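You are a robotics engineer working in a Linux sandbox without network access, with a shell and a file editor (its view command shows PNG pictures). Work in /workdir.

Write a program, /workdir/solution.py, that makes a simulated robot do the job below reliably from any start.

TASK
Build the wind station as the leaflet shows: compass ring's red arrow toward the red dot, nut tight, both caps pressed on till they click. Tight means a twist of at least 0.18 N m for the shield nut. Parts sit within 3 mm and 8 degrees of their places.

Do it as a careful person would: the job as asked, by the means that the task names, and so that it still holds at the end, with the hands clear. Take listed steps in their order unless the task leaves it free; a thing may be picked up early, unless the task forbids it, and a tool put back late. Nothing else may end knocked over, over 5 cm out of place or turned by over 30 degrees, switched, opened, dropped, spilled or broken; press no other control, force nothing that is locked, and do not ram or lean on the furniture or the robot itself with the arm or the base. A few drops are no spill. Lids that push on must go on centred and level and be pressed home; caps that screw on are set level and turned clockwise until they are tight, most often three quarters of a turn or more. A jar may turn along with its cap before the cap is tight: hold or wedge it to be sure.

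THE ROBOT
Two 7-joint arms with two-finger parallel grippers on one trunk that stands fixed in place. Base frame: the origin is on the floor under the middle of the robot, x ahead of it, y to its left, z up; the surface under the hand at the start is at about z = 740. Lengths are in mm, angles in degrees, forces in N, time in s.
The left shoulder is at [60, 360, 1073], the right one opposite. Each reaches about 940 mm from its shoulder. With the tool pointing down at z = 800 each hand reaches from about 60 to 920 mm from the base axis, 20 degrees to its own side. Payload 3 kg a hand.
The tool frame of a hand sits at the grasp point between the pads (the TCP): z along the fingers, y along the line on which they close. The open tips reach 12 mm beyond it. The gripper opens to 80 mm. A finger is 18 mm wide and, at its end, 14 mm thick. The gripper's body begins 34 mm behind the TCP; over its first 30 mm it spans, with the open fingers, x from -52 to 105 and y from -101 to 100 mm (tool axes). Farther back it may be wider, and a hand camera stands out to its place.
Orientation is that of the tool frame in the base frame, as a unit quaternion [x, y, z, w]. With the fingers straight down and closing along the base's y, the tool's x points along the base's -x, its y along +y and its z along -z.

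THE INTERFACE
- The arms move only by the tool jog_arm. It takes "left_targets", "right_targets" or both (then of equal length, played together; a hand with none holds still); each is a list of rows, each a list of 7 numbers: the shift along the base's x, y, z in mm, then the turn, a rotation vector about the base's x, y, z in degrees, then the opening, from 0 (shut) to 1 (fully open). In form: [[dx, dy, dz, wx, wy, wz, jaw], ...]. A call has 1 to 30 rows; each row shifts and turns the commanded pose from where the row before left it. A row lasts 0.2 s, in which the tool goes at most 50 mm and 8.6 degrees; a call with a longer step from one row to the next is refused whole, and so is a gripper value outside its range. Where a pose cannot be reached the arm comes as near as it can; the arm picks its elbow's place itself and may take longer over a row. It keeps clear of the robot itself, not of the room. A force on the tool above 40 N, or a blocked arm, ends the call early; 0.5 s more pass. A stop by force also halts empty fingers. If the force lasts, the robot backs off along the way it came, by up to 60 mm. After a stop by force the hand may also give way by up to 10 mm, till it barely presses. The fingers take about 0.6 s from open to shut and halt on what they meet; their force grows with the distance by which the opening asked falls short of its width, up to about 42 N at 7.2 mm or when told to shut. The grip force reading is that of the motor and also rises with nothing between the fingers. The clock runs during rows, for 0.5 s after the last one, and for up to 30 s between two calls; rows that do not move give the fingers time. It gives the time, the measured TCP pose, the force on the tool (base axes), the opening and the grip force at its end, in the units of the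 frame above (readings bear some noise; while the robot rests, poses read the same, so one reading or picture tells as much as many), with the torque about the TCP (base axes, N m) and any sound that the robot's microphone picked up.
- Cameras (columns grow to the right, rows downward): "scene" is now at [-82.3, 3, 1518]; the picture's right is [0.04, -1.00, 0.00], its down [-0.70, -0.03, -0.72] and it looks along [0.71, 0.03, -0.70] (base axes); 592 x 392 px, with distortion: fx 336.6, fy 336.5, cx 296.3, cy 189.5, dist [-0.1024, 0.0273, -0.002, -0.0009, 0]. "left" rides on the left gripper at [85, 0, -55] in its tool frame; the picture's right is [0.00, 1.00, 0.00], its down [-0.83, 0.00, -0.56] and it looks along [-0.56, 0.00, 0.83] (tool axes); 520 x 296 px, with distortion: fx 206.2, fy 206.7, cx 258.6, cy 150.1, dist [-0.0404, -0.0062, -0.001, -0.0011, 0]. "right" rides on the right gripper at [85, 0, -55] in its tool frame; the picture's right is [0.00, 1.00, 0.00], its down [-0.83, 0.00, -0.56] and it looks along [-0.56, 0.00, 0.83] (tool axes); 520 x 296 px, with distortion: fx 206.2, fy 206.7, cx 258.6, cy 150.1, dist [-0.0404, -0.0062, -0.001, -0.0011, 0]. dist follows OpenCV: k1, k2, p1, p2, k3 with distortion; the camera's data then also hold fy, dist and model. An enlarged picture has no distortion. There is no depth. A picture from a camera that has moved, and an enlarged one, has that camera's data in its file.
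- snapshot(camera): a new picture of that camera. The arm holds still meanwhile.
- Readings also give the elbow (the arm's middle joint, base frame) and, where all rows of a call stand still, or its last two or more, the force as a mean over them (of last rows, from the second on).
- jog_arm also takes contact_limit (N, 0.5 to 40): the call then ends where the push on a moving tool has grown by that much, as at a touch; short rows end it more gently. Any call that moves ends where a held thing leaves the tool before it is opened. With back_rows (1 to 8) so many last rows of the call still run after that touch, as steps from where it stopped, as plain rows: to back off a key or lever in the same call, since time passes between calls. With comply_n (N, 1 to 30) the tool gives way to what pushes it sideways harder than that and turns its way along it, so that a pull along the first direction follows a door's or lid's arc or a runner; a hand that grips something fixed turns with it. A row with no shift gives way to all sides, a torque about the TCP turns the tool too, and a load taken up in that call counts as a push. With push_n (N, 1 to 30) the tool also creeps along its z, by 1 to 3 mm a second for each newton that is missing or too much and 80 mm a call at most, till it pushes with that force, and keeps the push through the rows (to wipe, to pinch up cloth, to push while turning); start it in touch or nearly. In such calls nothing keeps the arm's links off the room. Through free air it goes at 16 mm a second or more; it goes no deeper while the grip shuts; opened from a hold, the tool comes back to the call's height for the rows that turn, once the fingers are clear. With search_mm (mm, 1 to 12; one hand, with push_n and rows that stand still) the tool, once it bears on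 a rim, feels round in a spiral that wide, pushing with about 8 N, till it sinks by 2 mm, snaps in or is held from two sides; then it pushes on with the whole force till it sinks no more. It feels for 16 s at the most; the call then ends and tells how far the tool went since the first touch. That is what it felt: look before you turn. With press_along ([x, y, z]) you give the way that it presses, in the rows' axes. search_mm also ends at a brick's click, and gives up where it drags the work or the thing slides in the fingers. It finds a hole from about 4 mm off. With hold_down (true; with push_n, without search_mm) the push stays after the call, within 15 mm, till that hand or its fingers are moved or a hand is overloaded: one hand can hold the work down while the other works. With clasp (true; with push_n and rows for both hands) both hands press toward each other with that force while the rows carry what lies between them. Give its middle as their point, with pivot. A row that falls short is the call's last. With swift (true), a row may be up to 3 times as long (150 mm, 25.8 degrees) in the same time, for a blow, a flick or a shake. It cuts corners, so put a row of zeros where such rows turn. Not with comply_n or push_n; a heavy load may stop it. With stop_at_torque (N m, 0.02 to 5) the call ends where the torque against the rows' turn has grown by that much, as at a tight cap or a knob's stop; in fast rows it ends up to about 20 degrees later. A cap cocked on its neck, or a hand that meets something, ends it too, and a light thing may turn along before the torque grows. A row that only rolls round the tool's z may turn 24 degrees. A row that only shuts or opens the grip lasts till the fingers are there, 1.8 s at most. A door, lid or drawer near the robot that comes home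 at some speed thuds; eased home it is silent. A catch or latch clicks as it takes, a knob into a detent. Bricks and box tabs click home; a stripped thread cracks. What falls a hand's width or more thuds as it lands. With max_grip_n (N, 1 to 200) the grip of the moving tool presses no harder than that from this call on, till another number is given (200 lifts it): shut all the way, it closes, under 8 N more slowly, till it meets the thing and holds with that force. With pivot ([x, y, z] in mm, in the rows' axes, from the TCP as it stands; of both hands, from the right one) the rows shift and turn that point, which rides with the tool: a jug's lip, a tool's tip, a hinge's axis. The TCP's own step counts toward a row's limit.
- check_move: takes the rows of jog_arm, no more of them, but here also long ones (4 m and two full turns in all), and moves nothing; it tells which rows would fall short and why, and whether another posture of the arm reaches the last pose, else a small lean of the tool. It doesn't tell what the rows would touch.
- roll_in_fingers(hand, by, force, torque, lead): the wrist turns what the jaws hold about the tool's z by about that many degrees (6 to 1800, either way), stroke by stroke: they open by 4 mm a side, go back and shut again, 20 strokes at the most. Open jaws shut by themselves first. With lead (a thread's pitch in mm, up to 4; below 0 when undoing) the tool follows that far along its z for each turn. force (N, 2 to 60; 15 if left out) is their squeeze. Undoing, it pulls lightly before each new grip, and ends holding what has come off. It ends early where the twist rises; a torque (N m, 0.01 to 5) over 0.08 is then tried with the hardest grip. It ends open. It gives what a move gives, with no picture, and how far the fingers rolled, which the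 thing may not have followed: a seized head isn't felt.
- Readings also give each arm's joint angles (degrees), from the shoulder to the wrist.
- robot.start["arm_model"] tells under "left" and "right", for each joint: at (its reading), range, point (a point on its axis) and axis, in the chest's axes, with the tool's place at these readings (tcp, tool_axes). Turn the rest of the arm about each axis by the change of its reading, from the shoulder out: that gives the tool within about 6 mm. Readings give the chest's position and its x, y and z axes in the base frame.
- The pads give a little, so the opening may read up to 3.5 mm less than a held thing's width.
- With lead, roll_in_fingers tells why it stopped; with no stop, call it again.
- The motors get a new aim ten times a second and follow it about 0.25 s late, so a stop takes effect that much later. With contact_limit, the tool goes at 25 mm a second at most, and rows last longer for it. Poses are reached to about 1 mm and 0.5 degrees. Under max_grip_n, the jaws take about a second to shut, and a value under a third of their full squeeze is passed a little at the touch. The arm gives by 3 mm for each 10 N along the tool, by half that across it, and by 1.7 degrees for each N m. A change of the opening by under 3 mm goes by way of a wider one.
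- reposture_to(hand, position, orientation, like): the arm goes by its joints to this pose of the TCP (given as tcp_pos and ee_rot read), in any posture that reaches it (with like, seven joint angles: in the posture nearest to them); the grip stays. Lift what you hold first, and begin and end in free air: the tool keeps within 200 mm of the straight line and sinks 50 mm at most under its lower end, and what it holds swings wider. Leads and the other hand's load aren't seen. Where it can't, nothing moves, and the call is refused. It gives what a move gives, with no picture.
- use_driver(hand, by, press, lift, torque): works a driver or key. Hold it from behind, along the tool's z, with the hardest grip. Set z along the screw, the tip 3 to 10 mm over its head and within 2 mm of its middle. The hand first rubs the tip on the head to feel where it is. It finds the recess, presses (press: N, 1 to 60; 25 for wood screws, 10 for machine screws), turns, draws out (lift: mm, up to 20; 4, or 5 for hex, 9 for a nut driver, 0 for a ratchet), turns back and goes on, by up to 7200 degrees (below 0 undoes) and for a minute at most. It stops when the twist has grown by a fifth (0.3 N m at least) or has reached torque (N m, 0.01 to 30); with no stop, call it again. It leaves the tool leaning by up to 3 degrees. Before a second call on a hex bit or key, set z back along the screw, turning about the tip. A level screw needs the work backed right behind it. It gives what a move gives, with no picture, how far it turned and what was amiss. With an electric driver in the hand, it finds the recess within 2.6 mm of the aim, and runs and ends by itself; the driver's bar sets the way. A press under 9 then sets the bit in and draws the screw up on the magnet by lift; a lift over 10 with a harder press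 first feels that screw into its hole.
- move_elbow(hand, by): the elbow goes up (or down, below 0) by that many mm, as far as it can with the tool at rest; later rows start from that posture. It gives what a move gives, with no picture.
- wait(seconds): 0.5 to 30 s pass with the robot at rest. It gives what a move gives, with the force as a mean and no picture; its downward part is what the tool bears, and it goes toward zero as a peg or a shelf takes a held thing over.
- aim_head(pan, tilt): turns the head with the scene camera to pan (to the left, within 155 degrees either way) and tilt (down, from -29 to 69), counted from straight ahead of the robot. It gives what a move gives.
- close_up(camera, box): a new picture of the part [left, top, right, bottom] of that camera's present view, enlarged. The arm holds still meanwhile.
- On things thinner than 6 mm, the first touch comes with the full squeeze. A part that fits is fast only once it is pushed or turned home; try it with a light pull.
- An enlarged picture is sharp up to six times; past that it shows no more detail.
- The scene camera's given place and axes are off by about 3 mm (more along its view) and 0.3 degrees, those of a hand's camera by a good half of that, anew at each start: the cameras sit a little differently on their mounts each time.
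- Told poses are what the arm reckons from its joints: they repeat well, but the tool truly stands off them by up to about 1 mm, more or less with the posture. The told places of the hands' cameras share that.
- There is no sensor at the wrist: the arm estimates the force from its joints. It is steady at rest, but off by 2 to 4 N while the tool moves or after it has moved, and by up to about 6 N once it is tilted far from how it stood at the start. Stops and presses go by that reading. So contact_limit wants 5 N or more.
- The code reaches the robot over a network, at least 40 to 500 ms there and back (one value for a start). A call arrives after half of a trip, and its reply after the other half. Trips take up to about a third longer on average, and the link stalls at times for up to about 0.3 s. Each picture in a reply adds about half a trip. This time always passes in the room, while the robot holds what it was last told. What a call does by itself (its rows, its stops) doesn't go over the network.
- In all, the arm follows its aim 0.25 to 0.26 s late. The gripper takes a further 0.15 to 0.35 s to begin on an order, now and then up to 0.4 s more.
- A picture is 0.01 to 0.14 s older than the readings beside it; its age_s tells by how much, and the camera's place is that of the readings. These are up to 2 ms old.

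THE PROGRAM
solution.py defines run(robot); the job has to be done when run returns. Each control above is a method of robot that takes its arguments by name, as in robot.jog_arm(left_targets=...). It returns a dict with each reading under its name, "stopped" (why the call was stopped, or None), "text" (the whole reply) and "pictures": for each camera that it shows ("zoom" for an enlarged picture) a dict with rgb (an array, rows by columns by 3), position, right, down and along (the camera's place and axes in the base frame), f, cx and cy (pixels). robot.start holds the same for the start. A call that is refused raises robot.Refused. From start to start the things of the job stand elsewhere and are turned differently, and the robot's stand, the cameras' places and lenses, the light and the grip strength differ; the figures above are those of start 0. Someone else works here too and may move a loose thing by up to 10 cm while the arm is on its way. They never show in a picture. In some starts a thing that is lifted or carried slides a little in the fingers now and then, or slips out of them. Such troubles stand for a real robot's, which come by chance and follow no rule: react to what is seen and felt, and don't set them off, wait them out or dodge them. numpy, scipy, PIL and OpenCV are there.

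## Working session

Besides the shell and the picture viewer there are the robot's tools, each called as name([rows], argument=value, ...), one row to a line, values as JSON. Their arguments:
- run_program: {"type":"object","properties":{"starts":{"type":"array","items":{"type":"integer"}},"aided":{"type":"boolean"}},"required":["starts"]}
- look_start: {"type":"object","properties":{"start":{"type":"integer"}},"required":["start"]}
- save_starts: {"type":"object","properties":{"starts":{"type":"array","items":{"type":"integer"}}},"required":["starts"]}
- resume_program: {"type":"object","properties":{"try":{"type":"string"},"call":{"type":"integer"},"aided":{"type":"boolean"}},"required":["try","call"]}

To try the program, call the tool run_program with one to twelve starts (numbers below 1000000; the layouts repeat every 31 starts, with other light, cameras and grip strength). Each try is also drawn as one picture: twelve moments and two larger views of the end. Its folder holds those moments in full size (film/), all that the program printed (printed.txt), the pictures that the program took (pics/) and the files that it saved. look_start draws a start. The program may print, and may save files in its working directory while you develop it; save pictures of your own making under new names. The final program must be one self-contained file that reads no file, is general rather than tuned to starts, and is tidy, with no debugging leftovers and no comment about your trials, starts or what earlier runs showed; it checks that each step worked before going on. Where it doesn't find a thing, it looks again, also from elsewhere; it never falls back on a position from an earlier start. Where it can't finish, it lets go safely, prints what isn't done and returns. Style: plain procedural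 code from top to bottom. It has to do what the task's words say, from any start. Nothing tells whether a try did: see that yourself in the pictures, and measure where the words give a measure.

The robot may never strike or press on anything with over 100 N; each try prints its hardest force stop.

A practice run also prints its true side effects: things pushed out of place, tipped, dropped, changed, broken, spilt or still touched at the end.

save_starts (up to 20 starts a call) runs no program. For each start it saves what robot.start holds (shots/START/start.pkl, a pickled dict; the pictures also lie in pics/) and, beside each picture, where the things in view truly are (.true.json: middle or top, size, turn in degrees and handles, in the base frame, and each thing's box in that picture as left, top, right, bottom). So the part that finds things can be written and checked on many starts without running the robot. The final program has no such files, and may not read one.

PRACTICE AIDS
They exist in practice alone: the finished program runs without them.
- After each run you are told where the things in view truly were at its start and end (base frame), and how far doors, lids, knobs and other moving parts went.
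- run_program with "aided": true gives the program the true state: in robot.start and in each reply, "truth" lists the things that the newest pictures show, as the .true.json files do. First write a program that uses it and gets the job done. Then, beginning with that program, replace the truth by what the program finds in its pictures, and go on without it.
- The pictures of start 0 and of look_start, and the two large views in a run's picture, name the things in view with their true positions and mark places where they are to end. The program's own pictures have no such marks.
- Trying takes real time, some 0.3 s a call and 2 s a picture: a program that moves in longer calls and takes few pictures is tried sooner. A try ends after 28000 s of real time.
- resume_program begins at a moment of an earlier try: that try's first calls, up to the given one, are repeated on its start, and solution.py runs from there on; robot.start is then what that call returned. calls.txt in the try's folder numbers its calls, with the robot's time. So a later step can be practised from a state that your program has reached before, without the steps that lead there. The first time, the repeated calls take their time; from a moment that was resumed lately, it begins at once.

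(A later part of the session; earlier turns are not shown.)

```bash
cd /workdir && cat src/a_geom.py src/b_models.py src/c_fit.py
```

```text
"""Builds the wind station in the order of the leaflet.

Every part has a small model made of convex solids. The head camera finds the parts by colour, the hand
cameras fit the models' edges to close-ups, and the hands lean outward so that they reach the far posts.
Lengths are in mm, angles in degrees, poses are 4 x 4 matrices in the base frame.
"""
import functools
import itertools

import cv2
import numpy as np
from scipy.spatial import ConvexHull
from scipy.spatial.transform import Rotation

TABLE, TABLE_FRONT = 740.0, 550.0


class Mishap(Exception):
    """A step did not go as it should have."""


# ---------------------------------------------------------------- poses

def shift(x=0.0, y=0.0, z=0.0):
    pose = np.eye(4)
    pose[:3, 3] = x, y, z
    return pose


def turn(x=0.0, y=0.0, z=0.0):
    pose = np.eye(4)
    pose[:3, :3] = cv2.Rodrigues(np.radians([x, y, z]))[0]
    return pose


def about(point, angle):
    """A turn round the upright line through the point."""
    return shift(*point) @ turn(z=angle) @ shift(*-point)


def toward(direction):
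    """A turn that brings the z axis into the direction."""
    return turn(z=bearing_of(direction)) @ turn(y=np.degrees(np.arctan2(length(direction[:2]), direction[2])))


def raised(pose, height):
    return shift(z=height) @ pose


def at_level(pose, z):
    return raised(pose, max(z - pose[2, 3], 0))


def upright(pose):
    return shift(*pose[:3, 3]) @ turn(z=yaw_of(pose))


def inverse(pose):
    return np.linalg.inv(pose)


def carried(pose, points):
    return np.asarray(points, float) @ pose[:3, :3].T + pose[:3, 3]


def nudged(pose, step):
    """The pose shifted by step[:3] and turned about its own origin by step[3:], both in base axes."""
    moved = turn(*step[3:]) @ pose
    moved[:3, 3] = pose[:3, 3] + step[:3]
    return moved


def step_between(start, end):
    spin = Rotation.from_matrix(end[:3, :3] @ start[:3, :3].T).as_rotvec(degrees=True)
    return np.r_[end[:3, 3] - start[:3, 3], spin]


def wrapped(angle, period=360.0):
    return (angle + period / 2) % period - period / 2


def bearing_of(vector):
    return np.degrees(np.arctan2(vector[1], vector[0]))


def yaw_of(pose):
    return bearing_of(pose[:2, 0])


def tilt_of(pose):
    return np.degrees(np.arccos(np.clip(pose[2, 2], -1, 1)))


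def length(vector):
    return np.linalg.norm(vector, axis=-1)


# ---------------------------------------------------------------- shapes

def circle(radius, z, sides=40):
    angle = np.arange(sides) * 2 * np.pi / sides
    return np.c_[radius * np.cos(angle), radius * np.sin(angle), np.full(sides, float(z))]


def lathe(*profile):
    return np.vstack([circle(radius, z) for radius, z in profile])


def oblong(x0, x1, half, z):
    return np.array([[x0, -half, z], [x1, -half, z], [x1, half, z], [x0, half, z]], float)


def square(half, z, x=0.0):
    return oblong(x - half, x + half, half, z)


def block(x0, x1, half, z0, z1):
    return np.vstack([oblong(x0, x1, half, z0), oblong(x0, x1, half, z1)])


def shape(solids, marks=()):
    """A model from the corners of convex solids and from closed lines that are drawn on them."""
    corners, edges, sides, planes = [], [], [], []
    for points in solids:
        hull = ConvexHull(points)
        first = sum(map(len, corners))
        for face, (triangle, neighbours) in enumerate(zip(hull.simplices, hull.neighbors)):
            for k, other in enumerate(neighbours):
                normals = hull.equations[[face, other], :3]
                if face < other and normals[0] @ normals[1] < 0.99999:
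                    edges.append(first + np.delete(triangle, k))
                    sides.append(normals)
        corners.append(points)
        planes.append(np.unique(hull.equations.round(5), axis=0))
    for points in marks:
        index = sum(map(len, corners)) + np.arange(len(points))
        edges += list(np.c_[index, np.roll(index, 1)])
        sides += [np.zeros((2, 3))] * len(points)
        corners.append(points)
    corners, edges, sides = np.vstack(corners), np.array(edges), np.array(sides)
    skin = np.vstack([np.linspace(start, end, int(length(end - start) / 5) + 2) for start, end in corners[edges]])
    middle = (corners.min(0) + corners.max(0)) / 2
    return {"corners": corners, "edges": edges, "sides": sides, "planes": planes, "solids": solids, "marks": marks,
            "sharp": (sides[:, 0] * sides[:, 1]).sum(1) < 0.8, "low": corners.min(0), "high": corners.max(0),
            "middle": middle, "radius": length(corners - middle).max(),
            "skin": skin[np.unique((skin / 3).round(), axis=0, return_index=True)[1]]}


def assembly(bodies):
    """One model of several (model, pose) pairs, in the frame of the first."""
    back = inverse(bodies[0][1])
    return shape(*([carried(back @ pose, points) for model, pose in bodies for points in model[key]]
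                   for key in ("solids", "marks")))


def lowest(bodies):
    return min(carried(pose, model["corners"])[:, 2].min() for model, pose in bodies)


def distance_to(model, points, cap):
    """How far the nearest of the points, given in the model's frame, stays outside it; cap at the most."""
    near = points[((points > model["low"] - cap) & (points < model["high"] + cap)).all(1)]
    if len(near) == 0:
        return cap
    return min((near @ planes[:, :3].T + planes[:, 3]).max(1).min(initial=cap) for planes in model["planes"])


def clearance(movers, bodies, cap=10.0):
    """The least room between two lists of (model, pose); below zero where they overlap."""
    for mover, place in movers:
        for model, pose in bodies:
            apart = length(carried(place, mover["middle"]) - carried(pose, model["middle"]))
            if apart < mover["radius"] + model["radius"] + cap:
                relative = inverse(pose) @ place
                cap = min(cap, distance_to(model, carried(relative, mover["skin"]), max(cap, 0)),
                          distance_to(mover, carried(inverse(relative), model["skin"]), max(cap, 0)))
    return cap

# ---------------------------------------------------------------- the kit

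POST_X = 135.0
SOCKET_X, SOCKET_Z = 25.5, 17.9
PEG = 13.2
CUP_AXIS, NOSE_AXIS = shift(45.8, 0, 5.3) @ turn(x=-90), shift(z=5.5) @ turn(y=90)


def dish_shape(radius):
    return shape([lathe((radius - 0.6, 0), (radius, 2.3), (9.5, 9.3)), lathe((9.5, 9.3), (9.5, 23))],
                 [circle(3.2, 23), circle(4, 0), circle(9.3, 0)])


def nut_shape():
    return shape([lathe((8, 0), (8, 6)), lathe((14.7, 6), (14.7, 15), (14.0, 16))],
                 [circle(3.2, 16), circle(4, 0)])


def ring_shape():
    arrows = [np.array([[14, -8, 10], [28, 0, 10], [14, 8, 10]], float)]
    arrows += [carried(turn(z=angle), [[18, -3, 10], [27, 0, 10], [18, 3, 10]]) for angle in (90, 180, 270)]
    return shape([lathe((29, 0), (29, 10))], [square(11.25, 10), square(12, 0)] + arrows)


def bearing_shape():
    return shape([lathe((10.5, 0), (11, 0.6), (11, 6.4), (10.5, 7))],
                 [circle(radius, z) for radius in (9, 6.1) for z in (0, 7)] + [circle(4.2, 7), circle(5, 0)])


def cap_shape():
    return shape([lathe((10.5, 0), (10.5, 11.9), (7, 14.3), (3, 15.7))], [circle(5, 0)])


def hub_shape(arms):
    solids, marks = [lathe((9.35, 0), (9.35, 23.9))], [circle(4.15, 23.9), circle(5, 0)]
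    for angle in np.arange(arms) * 360 / arms:
        solids += [carried(turn(z=angle), block(SOCKET_X - 8.35, SOCKET_X + 8.35, 8.35, 0, SOCKET_Z)),
                   carried(turn(z=angle), block(0, SOCKET_X, 5, 0, 13.7))]
        marks.append(carried(turn(z=angle), square(4.35, SOCKET_Z, SOCKET_X)))
    return shape(solids, marks)


def arm_shape(solids, marks=()):
    """A part that plugs into a hub: a square head over a peg, and whatever reaches out from it along x."""
    return shape([block(-6.4, 6.4, 6.4, 0, 11), block(-4, 4, 4, -PEG, 0)] + solids, marks)


def scoop_shape():
    return arm_shape([block(0, 28, 2.45, 3, 8), carried(CUP_AXIS, lathe((20.85, 3.15), (8.8, -16.2), (0.5, -18.5)))])


def pointer_shape():
    return arm_shape([carried(NOSE_AXIS, lathe((3, 6.4), (3, 24))),
                      carried(NOSE_AXIS, lathe((5.8, 24), (5.8, 32.2), (0.5, 48.5)))])


def tail_shape():
    fin = ((6.4, 2.9), (6.4, 10.5), (61.6, 0), (70.5, 44.4), (46.7, 44.4))
    return arm_shape([np.array([[x, y, z] for y in (-1.5, 1.5) for x, z in fin])])


def post_solids(x):
    """The post that stands at x on the beam; its pin comes last."""
    spindle = lathe((4, 66), (4, 105.8), (3, 108))
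    solids = {-POST_X: [lathe((20.3, 24), (19.5, 34), (13, 65.5)), spindle],
              0: [lathe((14, 24), (14, 30)), lathe((3, 30), (3, 114.8), (2, 116))],
              POST_X: [lathe((20, 24), (20, 38)), block(-11, 11, 11, 38, 65), spindle]}
    return [solid + [x, 0, 0] for solid in solids[x]]


def beam_shape():
    posts = [solid for x in (-POST_X, 0, POST_X) for solid in post_solids(x)]
    return shape([block(-168.5, 168.5, 43, 0, 22.8)] + posts, [circle(5, 24) + [POST_X, -37, 0]])


@functools.lru_cache
def finger_shape(opening):
    """Both fingers in the tool frame."""
    arc = np.radians([0, 22.5, 45, 67.5, 90])
    profile = [(8.75, -5.35)] + list(zip(4.45 + 4.3 * np.cos(arc), 7.7 + 4.3 * np.sin(arc)))
    halves = [[(x, y, z) for x, z in profile for y in layer] for layer in ((0, 9.2), (9.2, 14.1))]
    halves.append([(8.75, 8, -5.35), (8.75, 14.6, -5.35), (10, 17.5, -22.9), (10, 25.5, -22.9)])
    return shape([np.array([[flip * x, side * (opening / 2 + y), z] for x, y, z in half for flip in (1, -1)])
                  for half in halves for side in (1, -1)])


def hand_shape():
    """The gripper's body, its camera and the wrist in the tool frame."""
    body = np.vstack([oblong(-15, 15, 92, -34), oblong(-20, 20, 101, -42), oblong(-32, 32, 101, -100)])
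    stalk = np.array([[x, y, z] for y in (-16, 16) for x, z in ((78, -62), (78, -82), (30, -88), (30, -100))], float)
    return shape([body, stalk, block(76, 110, 16, -82, -47), block(-52, -27, 17, -82, -43),
                  block(-50, 50, 50, -250, -100)])


HAND = hand_shape()
TABLE_TOP = shape([block(TABLE_FRONT, 1300, 800, -100, 0)]), shift(z=TABLE)
MODELS = {
    "beam": beam_shape(), "shield plate": dish_shape(31), "shield roof": dish_shape(36), "shield nut": nut_shape(),
    "compass ring": ring_shape(), "bearing": bearing_shape(), "cap": cap_shape(), "rotor hub": hub_shape(3),
    "vane hub": hub_shape(2), "scoop": scoop_shape(), "pointer": pointer_shape(), "tail": tail_shape(),
    "scoop rack": shape([block(-110, 110, 22, 0, 30)]), "vane rack": shape([block(-55, 55, 22, 0, 30)]),
    "tray": shape([block(-100, 100, 25, 0, 10)]),
}


# ---------------------------------------------------------------- fitting models to pictures

def camera_pose(picture):
    pose = np.eye(4)
    axes = np.c_[picture["right"], picture["down"], picture["along"]]
    pose[:3, :3] = Rotation.from_matrix(axes).as_matrix()
    pose[:3, 3] = picture["position"]
    return pose


def as_view(picture, pose, screens=()):
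    """A close-up with its camera's pose and the (model, pose) pairs that may stand in front of things."""
    rgb = np.asarray(picture["rgb"], np.float32)
    tone = np.log(cv2.GaussianBlur(rgb, (0, 0), 0.9) + 60) * 100
    grain = np.median(length(tone[2::3, ::3] - tone[:-2:3, ::3])) / 2
    return {"rgb": rgb, "tone": tone, "faint": 0.7 + 1.5 * grain, "pose": pose, "f": picture["f"],
            "centre": np.array([picture["cx"], picture["cy"]]), "screens": list(screens)}


def project(view, points):
    local = carried(inverse(view["pose"]), points)
    return view["centre"] + view["f"] * local[..., :2] / np.maximum(local[..., 2:], 1.0)


def on_level(view, pixel, z):
    ray = view["pose"][:3, :3] @ np.r_[(np.asarray(pixel) - view["centre"]) / view["f"], 1.0]
    return view["pose"][:3, 3] + ray * (z - view["pose"][2, 3]) / ray[2]


def in_frame(view, pixels, margin=3):
    size = np.array(view["rgb"].shape[1::-1])
    return ((pixels >= margin) & (pixels <= size - 1 - margin)).all(-1)


def hidden(eye, points, bodies):
    """Which points lie behind one of the bodies, seen from the eye."""
    behind = np.zeros(len(points), bool)
    for model, pose in bodies:
        back = inverse(pose)
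        start = carried(back, points)
        rays = carried(back, eye) - start
        far = length(rays)
        rays /= far[:, None]
        for planes in model["planes"]:
            height = start @ planes[:, :3].T + planes[:, 3] + 0.04
            rate = rays @ planes[:, :3].T
            cross = -height / np.where(np.abs(rate) < 1e-9, 1e-9, rate)
            enter = np.where(rate <= -1e-9, cross, 0).max(1, initial=0)
            leave = np.where(rate > -1e-9, cross, np.inf).min(1)
            behind |= enter < np.minimum(leave, far)
    return behind


def visible_edges(model, pose, view, spacing=4.0):
    """Evenly spaced points on the edges that the view should show, and a second point a little farther along each."""
    eye = view["pose"][:3, 3]
    corners = carried(pose, model["corners"])
    rays = carried(inverse(pose), eye) - model["corners"][model["edges"][:, 0]]
    facing = np.einsum("esk,ek->es", model["sides"], rays) >= 0
    start, end = corners[model["edges"][np.where(model["sharp"], facing.any(1), facing[:, 0] != facing[:, 1])].T]
    spans = np.minimum(length(project(view, end) - project(view, start)), 3000)
    ends = np.cumsum(spans)
    along = np.arange(spacing / 2, ends[-1], spacing)
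    index = np.searchsorted(ends, along)
    lines = (end - start)[index]
    points = end[index] - lines * ((ends[index] - along) / spans[index])[:, None]
    keep = np.flatnonzero(in_frame(view, project(view, points)))
    keep = keep[~hidden(eye, points[keep], [(model, pose)] + view["screens"])]
    return np.stack([points, points + 0.001 * lines])[:, keep]


def outline(view, edges):
    """The edge points, their pixels and the edges' normals in the picture."""
    pixels, farther = project(view, edges)
    tangent = farther - pixels
    return edges[0], pixels, np.c_[-tangent[:, 1], tangent[:, 0]] / (length(tangent)[:, None] + 1e-12)


def nearest_edges(view, pixels, normals, reach):
    """For each pixel, the way along its normal to the likeliest edge, and how clear that edge is (0 to 1)."""
    steps = np.arange(-np.ceil(reach) - 2, np.ceil(reach) + 3)
    spots = pixels[:, None] + steps[:, None] * normals[:, None]
    tangents = (normals @ [[0, -1], [1, 0]])[:, None]
    profile = np.mean([cv2.remap(view["tone"], (spots + k * tangents).astype(np.float32), None, cv2.INTER_LINEAR,
                                 borderMode=cv2.BORDER_REPLICATE) for k in (-3, -1.5, 0, 1.5, 3)], axis=0)
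    slope = length(profile[:, 2:] - profile[:, :-2]) / 2
    before, here, after = slope[:, :-2], slope[:, 1:-1], slope[:, 2:]
    clear = here ** 2 / (here ** 2 + view["faint"] ** 2) * ((here >= before) & (here > after))
    best = (clear * here ** 0.25 * np.exp(-(steps[2:-2] / reach) ** 2)).argmax(1)
    pick = np.arange(len(best)), best
    fine = 0.5 * (after[pick] - before[pick]) / np.maximum(2 * here[pick] - before[pick] - after[pick], 1e-6)
    return steps[2:-2][best] + np.clip(fine, -0.5, 0.5), clear[pick]


def pixels_per_mm(view, point):
    return view["f"] / carried(inverse(view["pose"]), point)[2]


def refine(model, pose, views, spread, reach=1.5):
    """Draws the model's edges onto those of the views. Gives the pose and the share of edges that were found.

    spread tells how far the pose may be off: three shifts and three turns in base axes, 0 for what is known.
    """
    guess, free = pose, np.flatnonzero(spread)
    prior = 1 / np.asarray(spread, float)[free]
    support = 0.0
    for window in (reach, reach, 0.6 * reach, 0.35 * reach, 0.3, 0.25, 0.25):
        rows, errors, found = [np.diag(prior)], [step_between(pose, guess)[free] * prior], [np.zeros(10)]
        for view in views:
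            points, pixels, normals = outline(view, visible_edges(model, pose, view))
            if len(points) == 0:
                continue
            scale = pixels_per_mm(view, points.mean(0))
            span = max(window * scale, 2.0)
            way, clear = nearest_edges(view, pixels, normals, span)
            slopes = np.stack([((project(view, points + 0.01 * axis) - pixels) * normals).sum(1) / 0.01
                               for axis in np.eye(3)], 1)
            slopes = np.c_[slopes, np.radians(np.cross(points - pose[:3, 3], slopes))]
            weight = 0.5 * clear / (1 + (2 * way / span) ** 2)
            rows.append(slopes[:, free] * weight[:, None])
            errors.append(way * weight)
            found.append(clear * (np.abs(way) < max(1.0, 0.2 * scale)))
        step = np.zeros(6)
        step[free] = np.linalg.lstsq(np.vstack(rows), np.concatenate(errors), rcond=None)[0]
        pose, support = nudged(pose, step), np.concatenate(found).mean()
    return pose, support


def widened(image, pixels):
    size = 2 * int(round(pixels)) + 1
    return cv2.dilate(image, cv2.getStructuringElement(cv2.MORPH_ELLIPSE, (size, size)))


def edge_maps(view, slack, weight=1):
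    """How clear an edge of each of eight directions lies within slack pixels of each pixel; with a border of zeros."""
    tone = cv2.GaussianBlur(view["tone"], (0, 0), 0.8)
    across, down = cv2.Sobel(tone, -1, 1, 0) / 8, cv2.Sobel(tone, -1, 0, 1) / 8
    xx, yy, xy = (across * across).sum(2), (down * down).sum(2), (across * down).sum(2)
    layers = [weight * np.maximum((xx - yy) * np.cos(double) + 2 * xy * np.sin(double), 0)
              / (xx + yy + 2 * view["faint"] ** 2) for double in np.arange(8) * np.pi / 4]
    return np.stack([np.pad(cv2.GaussianBlur(widened(np.float32(layer), slack), (0, 0), max(slack / 2, 0.5)), 1)
                     for layer in layers])


def edge_scores(view, maps, edges, offsets):
    """For each of the offsets, the share of the shifted edge points that lie on a like edge of the maps."""
    points, _, normals = outline(view, edges)
    direction = np.round(np.arctan2(normals[:, 1], normals[:, 0]) * 8 / np.pi).astype(np.int32) % 8
    back, (_, high, wide) = inverse(view["pose"]), maps.shape
    lens = np.array([[view["f"], 0, view["centre"][0] + 1.5], [0, view["f"], view["centre"][1] + 1.5], [0, 0, 1]])
    places, shifts = np.float32(lens @ carried(back, points).T), np.float32(lens @ back[:3, :3] @ offsets.T)
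    x, y, z = places[:, :, None] + shifts[:, None]
    column, row = np.int32(x / z).clip(0, wide - 1), np.int32(y / z).clip(0, high - 1)
    return maps.take((direction[:, None] * high + row) * wide + column).sum(0) / (len(points) + 10)


def lattice(pitch, *spans):
    """Offsets on a grid that reaches both ways along each of the span vectors."""
    rows = [np.linspace(-span, span, 2 * int(np.ceil(length(span) / pitch - 1e-6)) + 1) for span in spans]
    return np.array([sum(steps) for steps in itertools.product(*rows)])


def search(model, poses, view, span, spread, axes=(0, 1), tries=3):
    """The best fit among the poses, each shifted by up to span along two base axes."""
    scale = pixels_per_mm(view, poses[0][:3, 3])
    pitch = max(span / 12, 1.5 / scale)
    maps, offsets = edge_maps(view, 0.5 * pitch * scale), lattice(pitch, *span * np.eye(3)[list(axes)])
    ranked = []
    for pose in poses:
        scores = edge_scores(view, maps, visible_edges(model, pose, view, max(3.0, 1.3 * scale)), offsets)
        for _ in range(2):
            best = scores.argmax()
            ranked.append((scores[best], shift(*offsets[best]) @ pose))
            scores[length(offsets - offsets[best]) < 2.5 * pitch] = 0
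    ranked.sort(key=lambda entry: -entry[0])
    return max((refine(model, pose, [view], spread, max(1.2 * pitch, 1.0)) for _, pose in ranked[:tries]),
               key=lambda fit: fit[1])
```

```bash
cd /workdir && cat src/d_robot.py src/e_survey.py
```

```text
# ---------------------------------------------------------------- moving

SIDE = {"left": 1, "right": -1}
OTHER = {"left": "right", "right": "left"}
FULL_GAP = 80.0
CAMERA_AT = (85.0, 0.0, -55.0)
HIGH = TABLE + 190
ELBOW_UP = [0, 10, 0, 125, 0, 50, -120]


def connect(robot):
    """The record that all steps share: readings, commanded poses, camera data and the known things."""
    job = {"robot": robot, "now": dict(robot.start), "beam": None, "mounted": [], "things": [], "load": None,
           "lifted": None, "offered": None, "spent": [], "heard": [], "homes": {}, "aim": {}, "gap": {},
           "shoulder": {}, "stretch": {}, "lens": {}, "mount": {}, "bias": {}, "fix": {}}
    for camera, picture in robot.start["pictures"].items():
        job["lens"][camera] = {"f": picture["f"], "centre": np.array([picture["cx"], picture["cy"]]),
                               "size": np.array(picture["rgb"].shape[1::-1]), "k": picture.get("dist", (0, 0))[:2]}
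        job["fix"][camera] = np.eye(4)
        job["mount"][camera] = camera_pose(picture)
    for hand in SIDE:
        joints = np.array(robot.start["arm_model"][hand]["point"]) + robot.start["chest position"]
        job["shoulder"][hand] = joints[0]
        job["stretch"][hand] = length(joints[3] - joints[0]) + length(joints[4] - joints[3])
        job["aim"][hand] = tool_pose(job, hand)
        job["gap"][hand] = FULL_GAP
        job["bias"][hand] = shift(*carried(tool_pose(job, hand), CAMERA_AT) - job["mount"][hand][:3, 3])
        job["mount"][hand] = inverse(tool_pose(job, hand)) @ job["bias"][hand] @ job["mount"][hand]
    return job


def call(job, control, **arguments):
    reply = getattr(job["robot"], control)(**arguments)
    job["now"].update(reply)
    job["heard"] += [reply["heard"]] if reply.get("heard") else []
    return reply


def tool_pose(job, hand):
    pose = shift(*job["now"][hand + "_tcp_pos"])
    pose[:3, :3] = Rotation.from_quat(job["now"][hand + "_ee_rot"]).as_matrix()
    return pose


def leaning(point, azimuth, lean):
    """The tool at the point, its fingers tipped from straight down toward the azimuth, its camera on top."""
    return shift(*point) @ turn(z=azimuth) @ turn(y=-lean) @ turn(x=180)


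def outward(job, hand, point):
    return bearing_of(point - job["shoulder"][hand])


def spare_reach(job, hand, pose):
    """By how much the arm could stretch farther than the tool pose needs."""
    shoulder = carried(inverse(pose), job["shoulder"][hand])
    return job["stretch"][hand] - np.hypot(length(shoulder[:2]) - 88, shoulder[2] + 207)


def attitude(job, hand, pose):
    """How the tool is tipped from straight down (about x and y) and how far the wrist is swung from outward."""
    axis = np.array([pose[1, 2], -pose[0, 2]])
    tip = axis * (180 - tilt_of(pose)) / max(length(axis), 1e-9)
    swing = (yaw_of(turn(*-tip) @ pose) - outward(job, hand, pose[:3, 3])) * SIDE[hand]
    return np.r_[tip, 135 + wrapped(swing - 135)]


def ease(job, hand, pose):
    """The smaller of the arm's spare reach and the wrist's spare swing at the tool pose."""
    swing = attitude(job, hand, pose)[2]
    return min(spare_reach(job, hand, pose) - 5, swing + 20, 290 - swing)


def way_to(job, hand, start, goal, stride):
    """The poses, one for each row, on the straight way from start to goal."""
    first, last = attitude(job, hand, start), attitude(job, hand, goal)
    line = goal[:3, 3] - start[:3, 3]
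    count = int(length(line) / stride) + 1
    while True:
        poses = [start]
        for share in np.arange(1, count + 1) / count:
            point, (tip_x, tip_y, swing) = start[:3, 3] + share * line, first + share * (last - first)
            azimuth = outward(job, hand, point) + swing * SIDE[hand]
            poses.append(shift(*point) @ turn(tip_x, tip_y) @ turn(z=azimuth) @ turn(x=180))
        sharpest = max(length(step_between(before, after)[3:]) for before, after in zip(poses, poses[1:]))
        if sharpest < 8.3:
            return poses[1:]
        count = int(count * sharpest / 8.3) + 1


def play(job, hand, poses, gaps=None, **options):
    """Runs through the poses, one a row. Gives the last reply; where the tool ends elsewhere, that is the new aim."""
    rows = []
    for pose, gap in zip(poses, gaps or [job["gap"][hand]] * len(poses)):
        step = step_between(job["aim"][hand], pose)
        count = int(max(length(step[:3]) / 49, length(step[3:]) / 8.5)) + 1
        step = (step / count).round(1)
        job["aim"][hand], job["gap"][hand] = nudged(job["aim"][hand], count * step), gap
        rows += [step.tolist() + [float(np.clip(gap / FULL_GAP, 0, 1))]] * count
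    for begin in range(0, len(rows), 30):
        reply = call(job, "jog_arm", **{hand + "_targets": rows[begin:begin + 30]}, **options)
        if reply["stopped"]:
            break
    error = step_between(job["aim"][hand], tool_pose(job, hand))
    if reply["stopped"] or length(error[:3]) > 2 or length(error[3:]) > 1:
        job["aim"][hand] = tool_pose(job, hand)
    return reply


def way_through(job, hand, goals, stride):
    """The poses from the present aim through the goals, with a rest at each corner."""
    poses = [job["aim"][hand]]
    for goal in goals:
        if length(step_between(poses[-1], goal)) > 0.15:
            poses += way_to(job, hand, poses[-1], goal, stride) + [goal]
    return poses


def feel(job, hand, *goals, stride=40.0, gap=None, **options):
    """Sets the fingers' gap, then moves through the goals. Gives the reason if it was stopped on the way."""
    poses = way_through(job, hand, goals, stride)
    if gap in (None, job["gap"][hand]):
        poses, gap = poses[1:], job["gap"][hand]
    return play(job, hand, poses, [gap] * len(poses), **options)["stopped"] if poses else None


def move(job, hand, *goals, **options):
    stopped = feel(job, hand, *goals, **options)
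    if stopped:
        raise Mishap(f"a move of the {hand} hand was {stopped}")


def set_gap(job, hand, gap, **options):
    play(job, hand, [job["aim"][hand]], [gap], **options)


def press(job, hand, force, **options):
    play(job, hand, [job["aim"][hand]] * 5, push_n=force, press_along=[0, 0, -1], **options)
    job["aim"][hand] = tool_pose(job, hand)


def settle(job, hand, goal, within):
    """Makes up for what the joints' friction keeps the tool from the goal."""
    for _ in range(3):
        error = step_between(tool_pose(job, hand), goal)
        if length(error[:2]) < within and abs(error[2]) < 0.9:
            break
        move(job, hand, nudged(job["aim"][hand], error * [0.8, 0.8, 0.8, 0.5, 0.5, 0.5]))


def park(job, hand):
    """Takes the hand out of the way, and brings its elbow back up if it has strayed."""
    rest = leaning([480, 500 * SIDE[hand], HIGH + 50], 70 * SIDE[hand], 0)
    if length(step_between(job["aim"][hand], rest)) > 5:
        move(job, hand, at_level(job["aim"][hand], HIGH), rest, stride=48)
        if np.abs(np.subtract(job["now"][hand + "_joint angles"], ELBOW_UP))[:6].max() > 70:
            call(job, "reposture_to", hand=hand, position=rest[:3, 3].tolist(), like=ELBOW_UP,
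                 orientation=Rotation.from_matrix(rest[:3, :3]).as_quat().tolist())
            job["aim"][hand] = tool_pose(job, hand)


# ---------------------------------------------------------------- looking

def close_up(job, camera, points, margin):
    """A close-up that shows the points with a margin round them."""
    lens = job["lens"][camera]
    pose = job["mount"][camera] if camera == "scene" else tool_pose(job, camera) @ job["mount"][camera]
    local = carried(inverse(pose @ job["fix"][camera]), points)
    depth = np.maximum(local[:, 2:], 30)
    flat = np.vstack([local[:, :2] - margin, local[:, :2] + margin]) / np.vstack([depth, depth])
    bend = np.minimum((flat ** 2).sum(1, keepdims=True), 2)
    pixels = lens["centre"] + lens["f"] * flat * (1 + lens["k"][0] * bend + lens["k"][1] * bend ** 2)
    low, high = np.clip(pixels.min(0), 0, lens["size"]), np.clip(pixels.max(0), 0, lens["size"])
    half = lens["size"] / 2 * np.clip(((high - low) / lens["size"]).max(), 1 / 6, 0.9)
    middle = np.clip((low + high) / 2, half, lens["size"] - half)
    box = np.r_[middle - half, middle + half].round(1).clip(0, np.tile(lens["size"], 2))
    picture = call(job, "close_up", camera=camera, box=box.tolist())["pictures"]["zoom"]
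    if camera == "scene":
        return as_view(picture, camera_pose(picture) @ job["fix"][camera])
    tool = job["bias"][camera] @ camera_pose(picture) @ inverse(job["mount"][camera])
    fingers = finger_shape(job["now"][camera + "_width"]), tool
    return dict(as_view(picture, tool @ job["mount"][camera] @ job["fix"][camera], [fingers]), tool=tool)


def in_tool_frame(view):
    back = inverse(view["tool"])
    return dict(view, pose=back @ view["pose"], screens=[(model, back @ pose) for model, pose in view["screens"]])


def calibrate(job, hand):
    """Finds how the hand's camera sits on its mount from its picture of the open fingers."""
    for x, y in ((640, 480), (720, 520), (700, 420)):
        move(job, hand, leaning([x, y * SIDE[hand], HIGH], 10 * SIDE[hand], 40), gap=FULL_GAP, stride=48)
        fingers = finger_shape(job["now"][hand + "_width"])
        view = in_tool_frame(close_up(job, hand, carried(tool_pose(job, hand), [[0, -55, 3], [0, 55, 3]]), 6))
        pose, support = search(fingers, [shift(x) for x in np.arange(-7.5, 8, 1.5)], dict(view, screens=[]), 7,
                               (4, 4, 4, 0.1, 0.02, 0.1), (1, 2), 6)
        if support > 0.5:
            job["fix"][hand] = inverse(job["mount"][hand]) @ inverse(pose) @ view["pose"]
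            return
    raise Mishap(f"the {hand} camera does not show the fingers clearly")

# ---------------------------------------------------------------- finding things with the head camera

# Ranges of log(red / green), log(blue / green) and log(brightness), each relative to the table top.
COLOURS = {
    "white": ((0.04, 0.36), (0.0, 0.3), (0.3, 9)),
    "black": ((-0.04, 0.36), (-0.04, 0.32), (-9, -0.65)),
    "dark": ((0.06, 0.45), (-0.1, 0.45), (-9, 0.1)),
    "steel": ((0.06, 0.45), (-0.1, 0.45), (-9, 9)),
    "blue": ((-9, -0.14), (0.38, 9), (-9, 9)),
    "navy": ((-0.2, 0.3), (0.33, 9), (-0.9, 0.2)),
    "green": ((-9, -0.2), (-9, -0.05), (-0.9, 9)),
    "orange": ((0.66, 9), (-9, -0.12), (-9, 9)),
    "red": ((0.75, 9), (-0.25, 9), (-9, 9)),
    "wood": ((0.31, 0.64), (-0.44, -0.07), (-0.9, 9)),
    "gold": ((0.2, 0.68), (-9, -0.45), (-9, 9)),
}
# For each kind: its colours and the turn after which it looks the same again (0 for a round thing).
LOOKS = {
    "shield plate": (("white",), 0), "shield roof": (("green",), 0), "shield nut": (("black",), 0),
    "compass ring": (("white",), 360), "bearing": (("navy",), 0), "cap": (("red",), 0),
    "rotor hub": (("black",), 120), "vane hub": (("blue",), 180), "scoop": (("orange",), 360),
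    "pointer": (("blue", "gold"), 360), "tail": (("blue",), 360),
    "scoop rack": (("wood",), 180), "vane rack": (("wood",), 180), "tray": (("wood",), 180),
}
KIT = {"shield plate": 3, "shield roof": 1, "shield nut": 1, "compass ring": 1, "bearing": 2, "cap": 2,
       "rotor hub": 1, "vane hub": 1, "scoop": 3, "pointer": 1, "tail": 1}
HUB = {"scoop": "rotor hub", "pointer": "vane hub", "tail": "vane hub"}
HOLDER = {"bearing": "tray", "cap": "tray", "scoop": "scoop rack", "pointer": "vane rack", "tail": "vane rack"}


def balanced(view):
    """The view's colours relative to that of the green table top."""
    rgb = view["rgb"] + 8
    cloth = rgb[rgb[..., 1] > 1.04 * rgb[..., [0, 2]].max(2)]
    return rgb / np.median(cloth if len(cloth) > 5000 else rgb.reshape(-1, 3), axis=0)


def tinted(view, colours):
    red, green, blue = np.log(cv2.GaussianBlur(colours, (0, 0), 1)).transpose(2, 0, 1)
    return dict(view, tint=np.dstack([red - green, blue - green, (red + green + blue) / 3]))


def joined(tiles, f=1400.0):
    """One view made of several close-ups from the same place."""
    spans = [(np.array([[0, 0], tile["rgb"].shape[1::-1]]) - tile["centre"]) * f / tile["f"] for tile in tiles]
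    low, high = np.min(spans, axis=(0, 1)), np.max(spans, axis=(0, 1))
    size = tuple(int(extent) for extent in high - low)
    total, weights = np.zeros(size[::-1] + (3,), np.float32), np.full(size[::-1] + (1,), 1e-6, np.float32)
    for tile in tiles:
        rgb, zoom = balanced(tile), f / tile["f"]
        warp = np.c_[np.eye(2) * zoom, -tile["centre"] * zoom - low]
        weight = np.outer(np.hanning(rgb.shape[0]), np.hanning(rgb.shape[1])).astype(np.float32)
        weight = cv2.warpAffine(weight, warp, size)[..., None]
        total += weight * cv2.warpAffine(rgb, warp, size, flags=cv2.INTER_CUBIC, borderMode=cv2.BORDER_REPLICATE)
        weights += weight
    colours = np.maximum((total + 1e-6) / weights, 0.02)
    return tinted(as_view({"rgb": 90 * colours, "f": f, "cx": -low[0], "cy": -low[1]}, tiles[0]["pose"]), colours)


def colour_mask(view, colours):
    masks = [((view["tint"] > low) & (view["tint"] < high)).all(2)
             for low, high in (np.transpose(COLOURS[colour]) for colour in colours)]
    return cv2.morphologyEx(np.any(masks, axis=0).astype(np.uint8), cv2.MORPH_CLOSE, np.ones((5, 5), np.uint8))


def silhouette(view, solids, pose):
    """The area that the solids cover in the view, cut to its box, and that box's upper left corner."""
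    shapes = [project(view, carried(pose, solid)) for solid in solids]
    corner = np.floor(np.vstack(shapes).min(0)).astype(int)
    area = np.zeros(np.ceil(np.vstack(shapes).max(0) - corner + 1).astype(int)[::-1], np.uint8)
    for pixels in shapes:
        cv2.fillConvexPoly(area, cv2.convexHull((pixels - corner).round().astype(np.int32)), 1)
    return area, corner


def coverage(view, mask, solids, pose):
    """The share of the solids' picture that the mask covers."""
    area, corner = silhouette(view, solids, pose)
    pixels = np.argwhere(area)[:, ::-1] + corner
    column, row = pixels[in_frame(view, pixels, 0)].T
    return mask[row, column].sum() / len(pixels)


def lay_over(view, blob, corner, model, pose):
    """Slides the model over the table till it covers the most of the blob. Gives how alike they are, and the pose."""
    area, origin = silhouette(view, model["solids"], pose)
    padded = np.pad(blob, [(extent, extent) for extent in area.shape])
    overlaps = cv2.matchTemplate(padded, area, cv2.TM_CCORR)
    shared = overlaps.max()
    way = np.argwhere(overlaps > 0.98 * shared).mean(0)[::-1] + corner - area.shape[::-1] - origin
    middle = carried(pose, model["middle"])
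    moved = shift(*on_level(view, project(view, middle) + way, middle[2]) - middle) @ pose
    return shared / (area.sum() + blob.sum() - shared), moved


def sightings(view, kind, rests, taken):
    """The fits of a kind to the free blobs of its colour as (score, pose). rests: the ways that it may lie."""
    model, (colours, period) = MODELS[kind], LOOKS[kind]
    mask = colour_mask(view, colours) & (1 - taken)
    count, labels, boxes, middles = cv2.connectedComponentsWithStats(cv2.dilate(mask, np.ones((11, 11), np.uint8)))
    found = []
    for label in range(1, count):
        left, top, wide, high, _ = boxes[label]
        box = np.s_[top:top + high, left:left + wide]
        blob = mask[box] * (labels[box] == label)
        if blob.sum() < 60 or max(wide, high) > 12 * model["radius"]:
            continue
        for rest in rests:
            middle = carried(rest, model["middle"])
            place = shift(*on_level(view, middles[label], middle[2])[:2])
            yaws = np.arange(0, max(period if tilt_of(rest) % 180 < 1 else 360, 1), min(350 // model["radius"], 10))
            laid = [lay_over(view, blob, (left, top), model, place @ turn(z=yaw) @ shift(*-middle[:2]) @ rest)
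                    for yaw in yaws]
            best = max(alike for alike, _ in laid)
            if best > 0.15:
                poses = [pose for alike, pose in laid if alike > 0.8 * best]
                pose, support = search(model, poses, view, 7, (9, 9, 0, 0, 0, 9 * (len(yaws) > 1)))
                found.append((support * np.sqrt(coverage(view, mask, model["solids"], pose)), pose))
    return found


def find_beam(view):
    """The beam's pose, from its orange post at one end and its red dot at the other."""
    spots = []
    for colour, height, least in (("orange", 42, 500), ("red", 24, 20)):
        _, _, boxes, middles = cv2.connectedComponentsWithStats(colour_mask(view, [colour]))
        spots.append([on_level(view, middle, TABLE + height)[:2]
                      for box, middle in zip(boxes[1:], middles[1:]) if box[4] > least])
    fits = [(None, 0.0)]
    for post in spots[0]:
        for dot in spots[1]:
            if abs(length(dot - post) - np.hypot(2 * POST_X, 37)) < 10:
                pose = shift(*post, TABLE) @ turn(z=bearing_of(dot - post) + bearing_of([2 * POST_X, 37]))
                fits.append(search(MODELS["beam"], [pose @ shift(POST_X)], view, 8, (9, 9, 0, 0, 0, 3)))
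    return max(fits, key=lambda fit: fit[1])


def stored_rest(kind):
    """How a kind lies when it has not been touched."""
    if kind not in HOLDER:
        return shift(z=TABLE)
    return shift(z=TABLE + 10) if HOLDER[kind] == "tray" else shift(z=TABLE + 30.3) @ turn(y=2.7)


def covered(view, bodies):
    """The mask of what the bodies cover in the view."""
    mask = np.zeros(view["rgb"].shape[:2], np.uint8)
    for model, pose in bodies:
        for solid in model["solids"]:
            pixels = project(view, carried(pose, solid)).clip(-9999, 9999)
            cv2.fillConvexPoly(mask, cv2.convexHull(pixels.round().astype(np.int32)), 1)
    return mask


def take_stock(view, wanted, known):
    """The best sightings of the wanted kinds (a list with repeats) that hide neither each other nor known bodies."""
    taken, things, wanted, before = covered(view, known), [], list(wanted), -1
    while len(things) > before:
        before = len(things)
        seen = [(score, kind, pose) for kind in sorted(set(wanted))
                for score, pose in sightings(view, kind, [stored_rest(kind)], taken)]
        for score, kind, pose in sorted(seen, key=lambda entry: -entry[0]):
            if score > 0.2 and kind in wanted and coverage(view, taken, MODELS[kind]["solids"], pose) < 0.5:
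                things.append({"kind": kind, "pose": pose, "doubted": False})
                wanted.remove(kind)
                taken |= covered(view, [(MODELS[kind], pose)])
    return things
```

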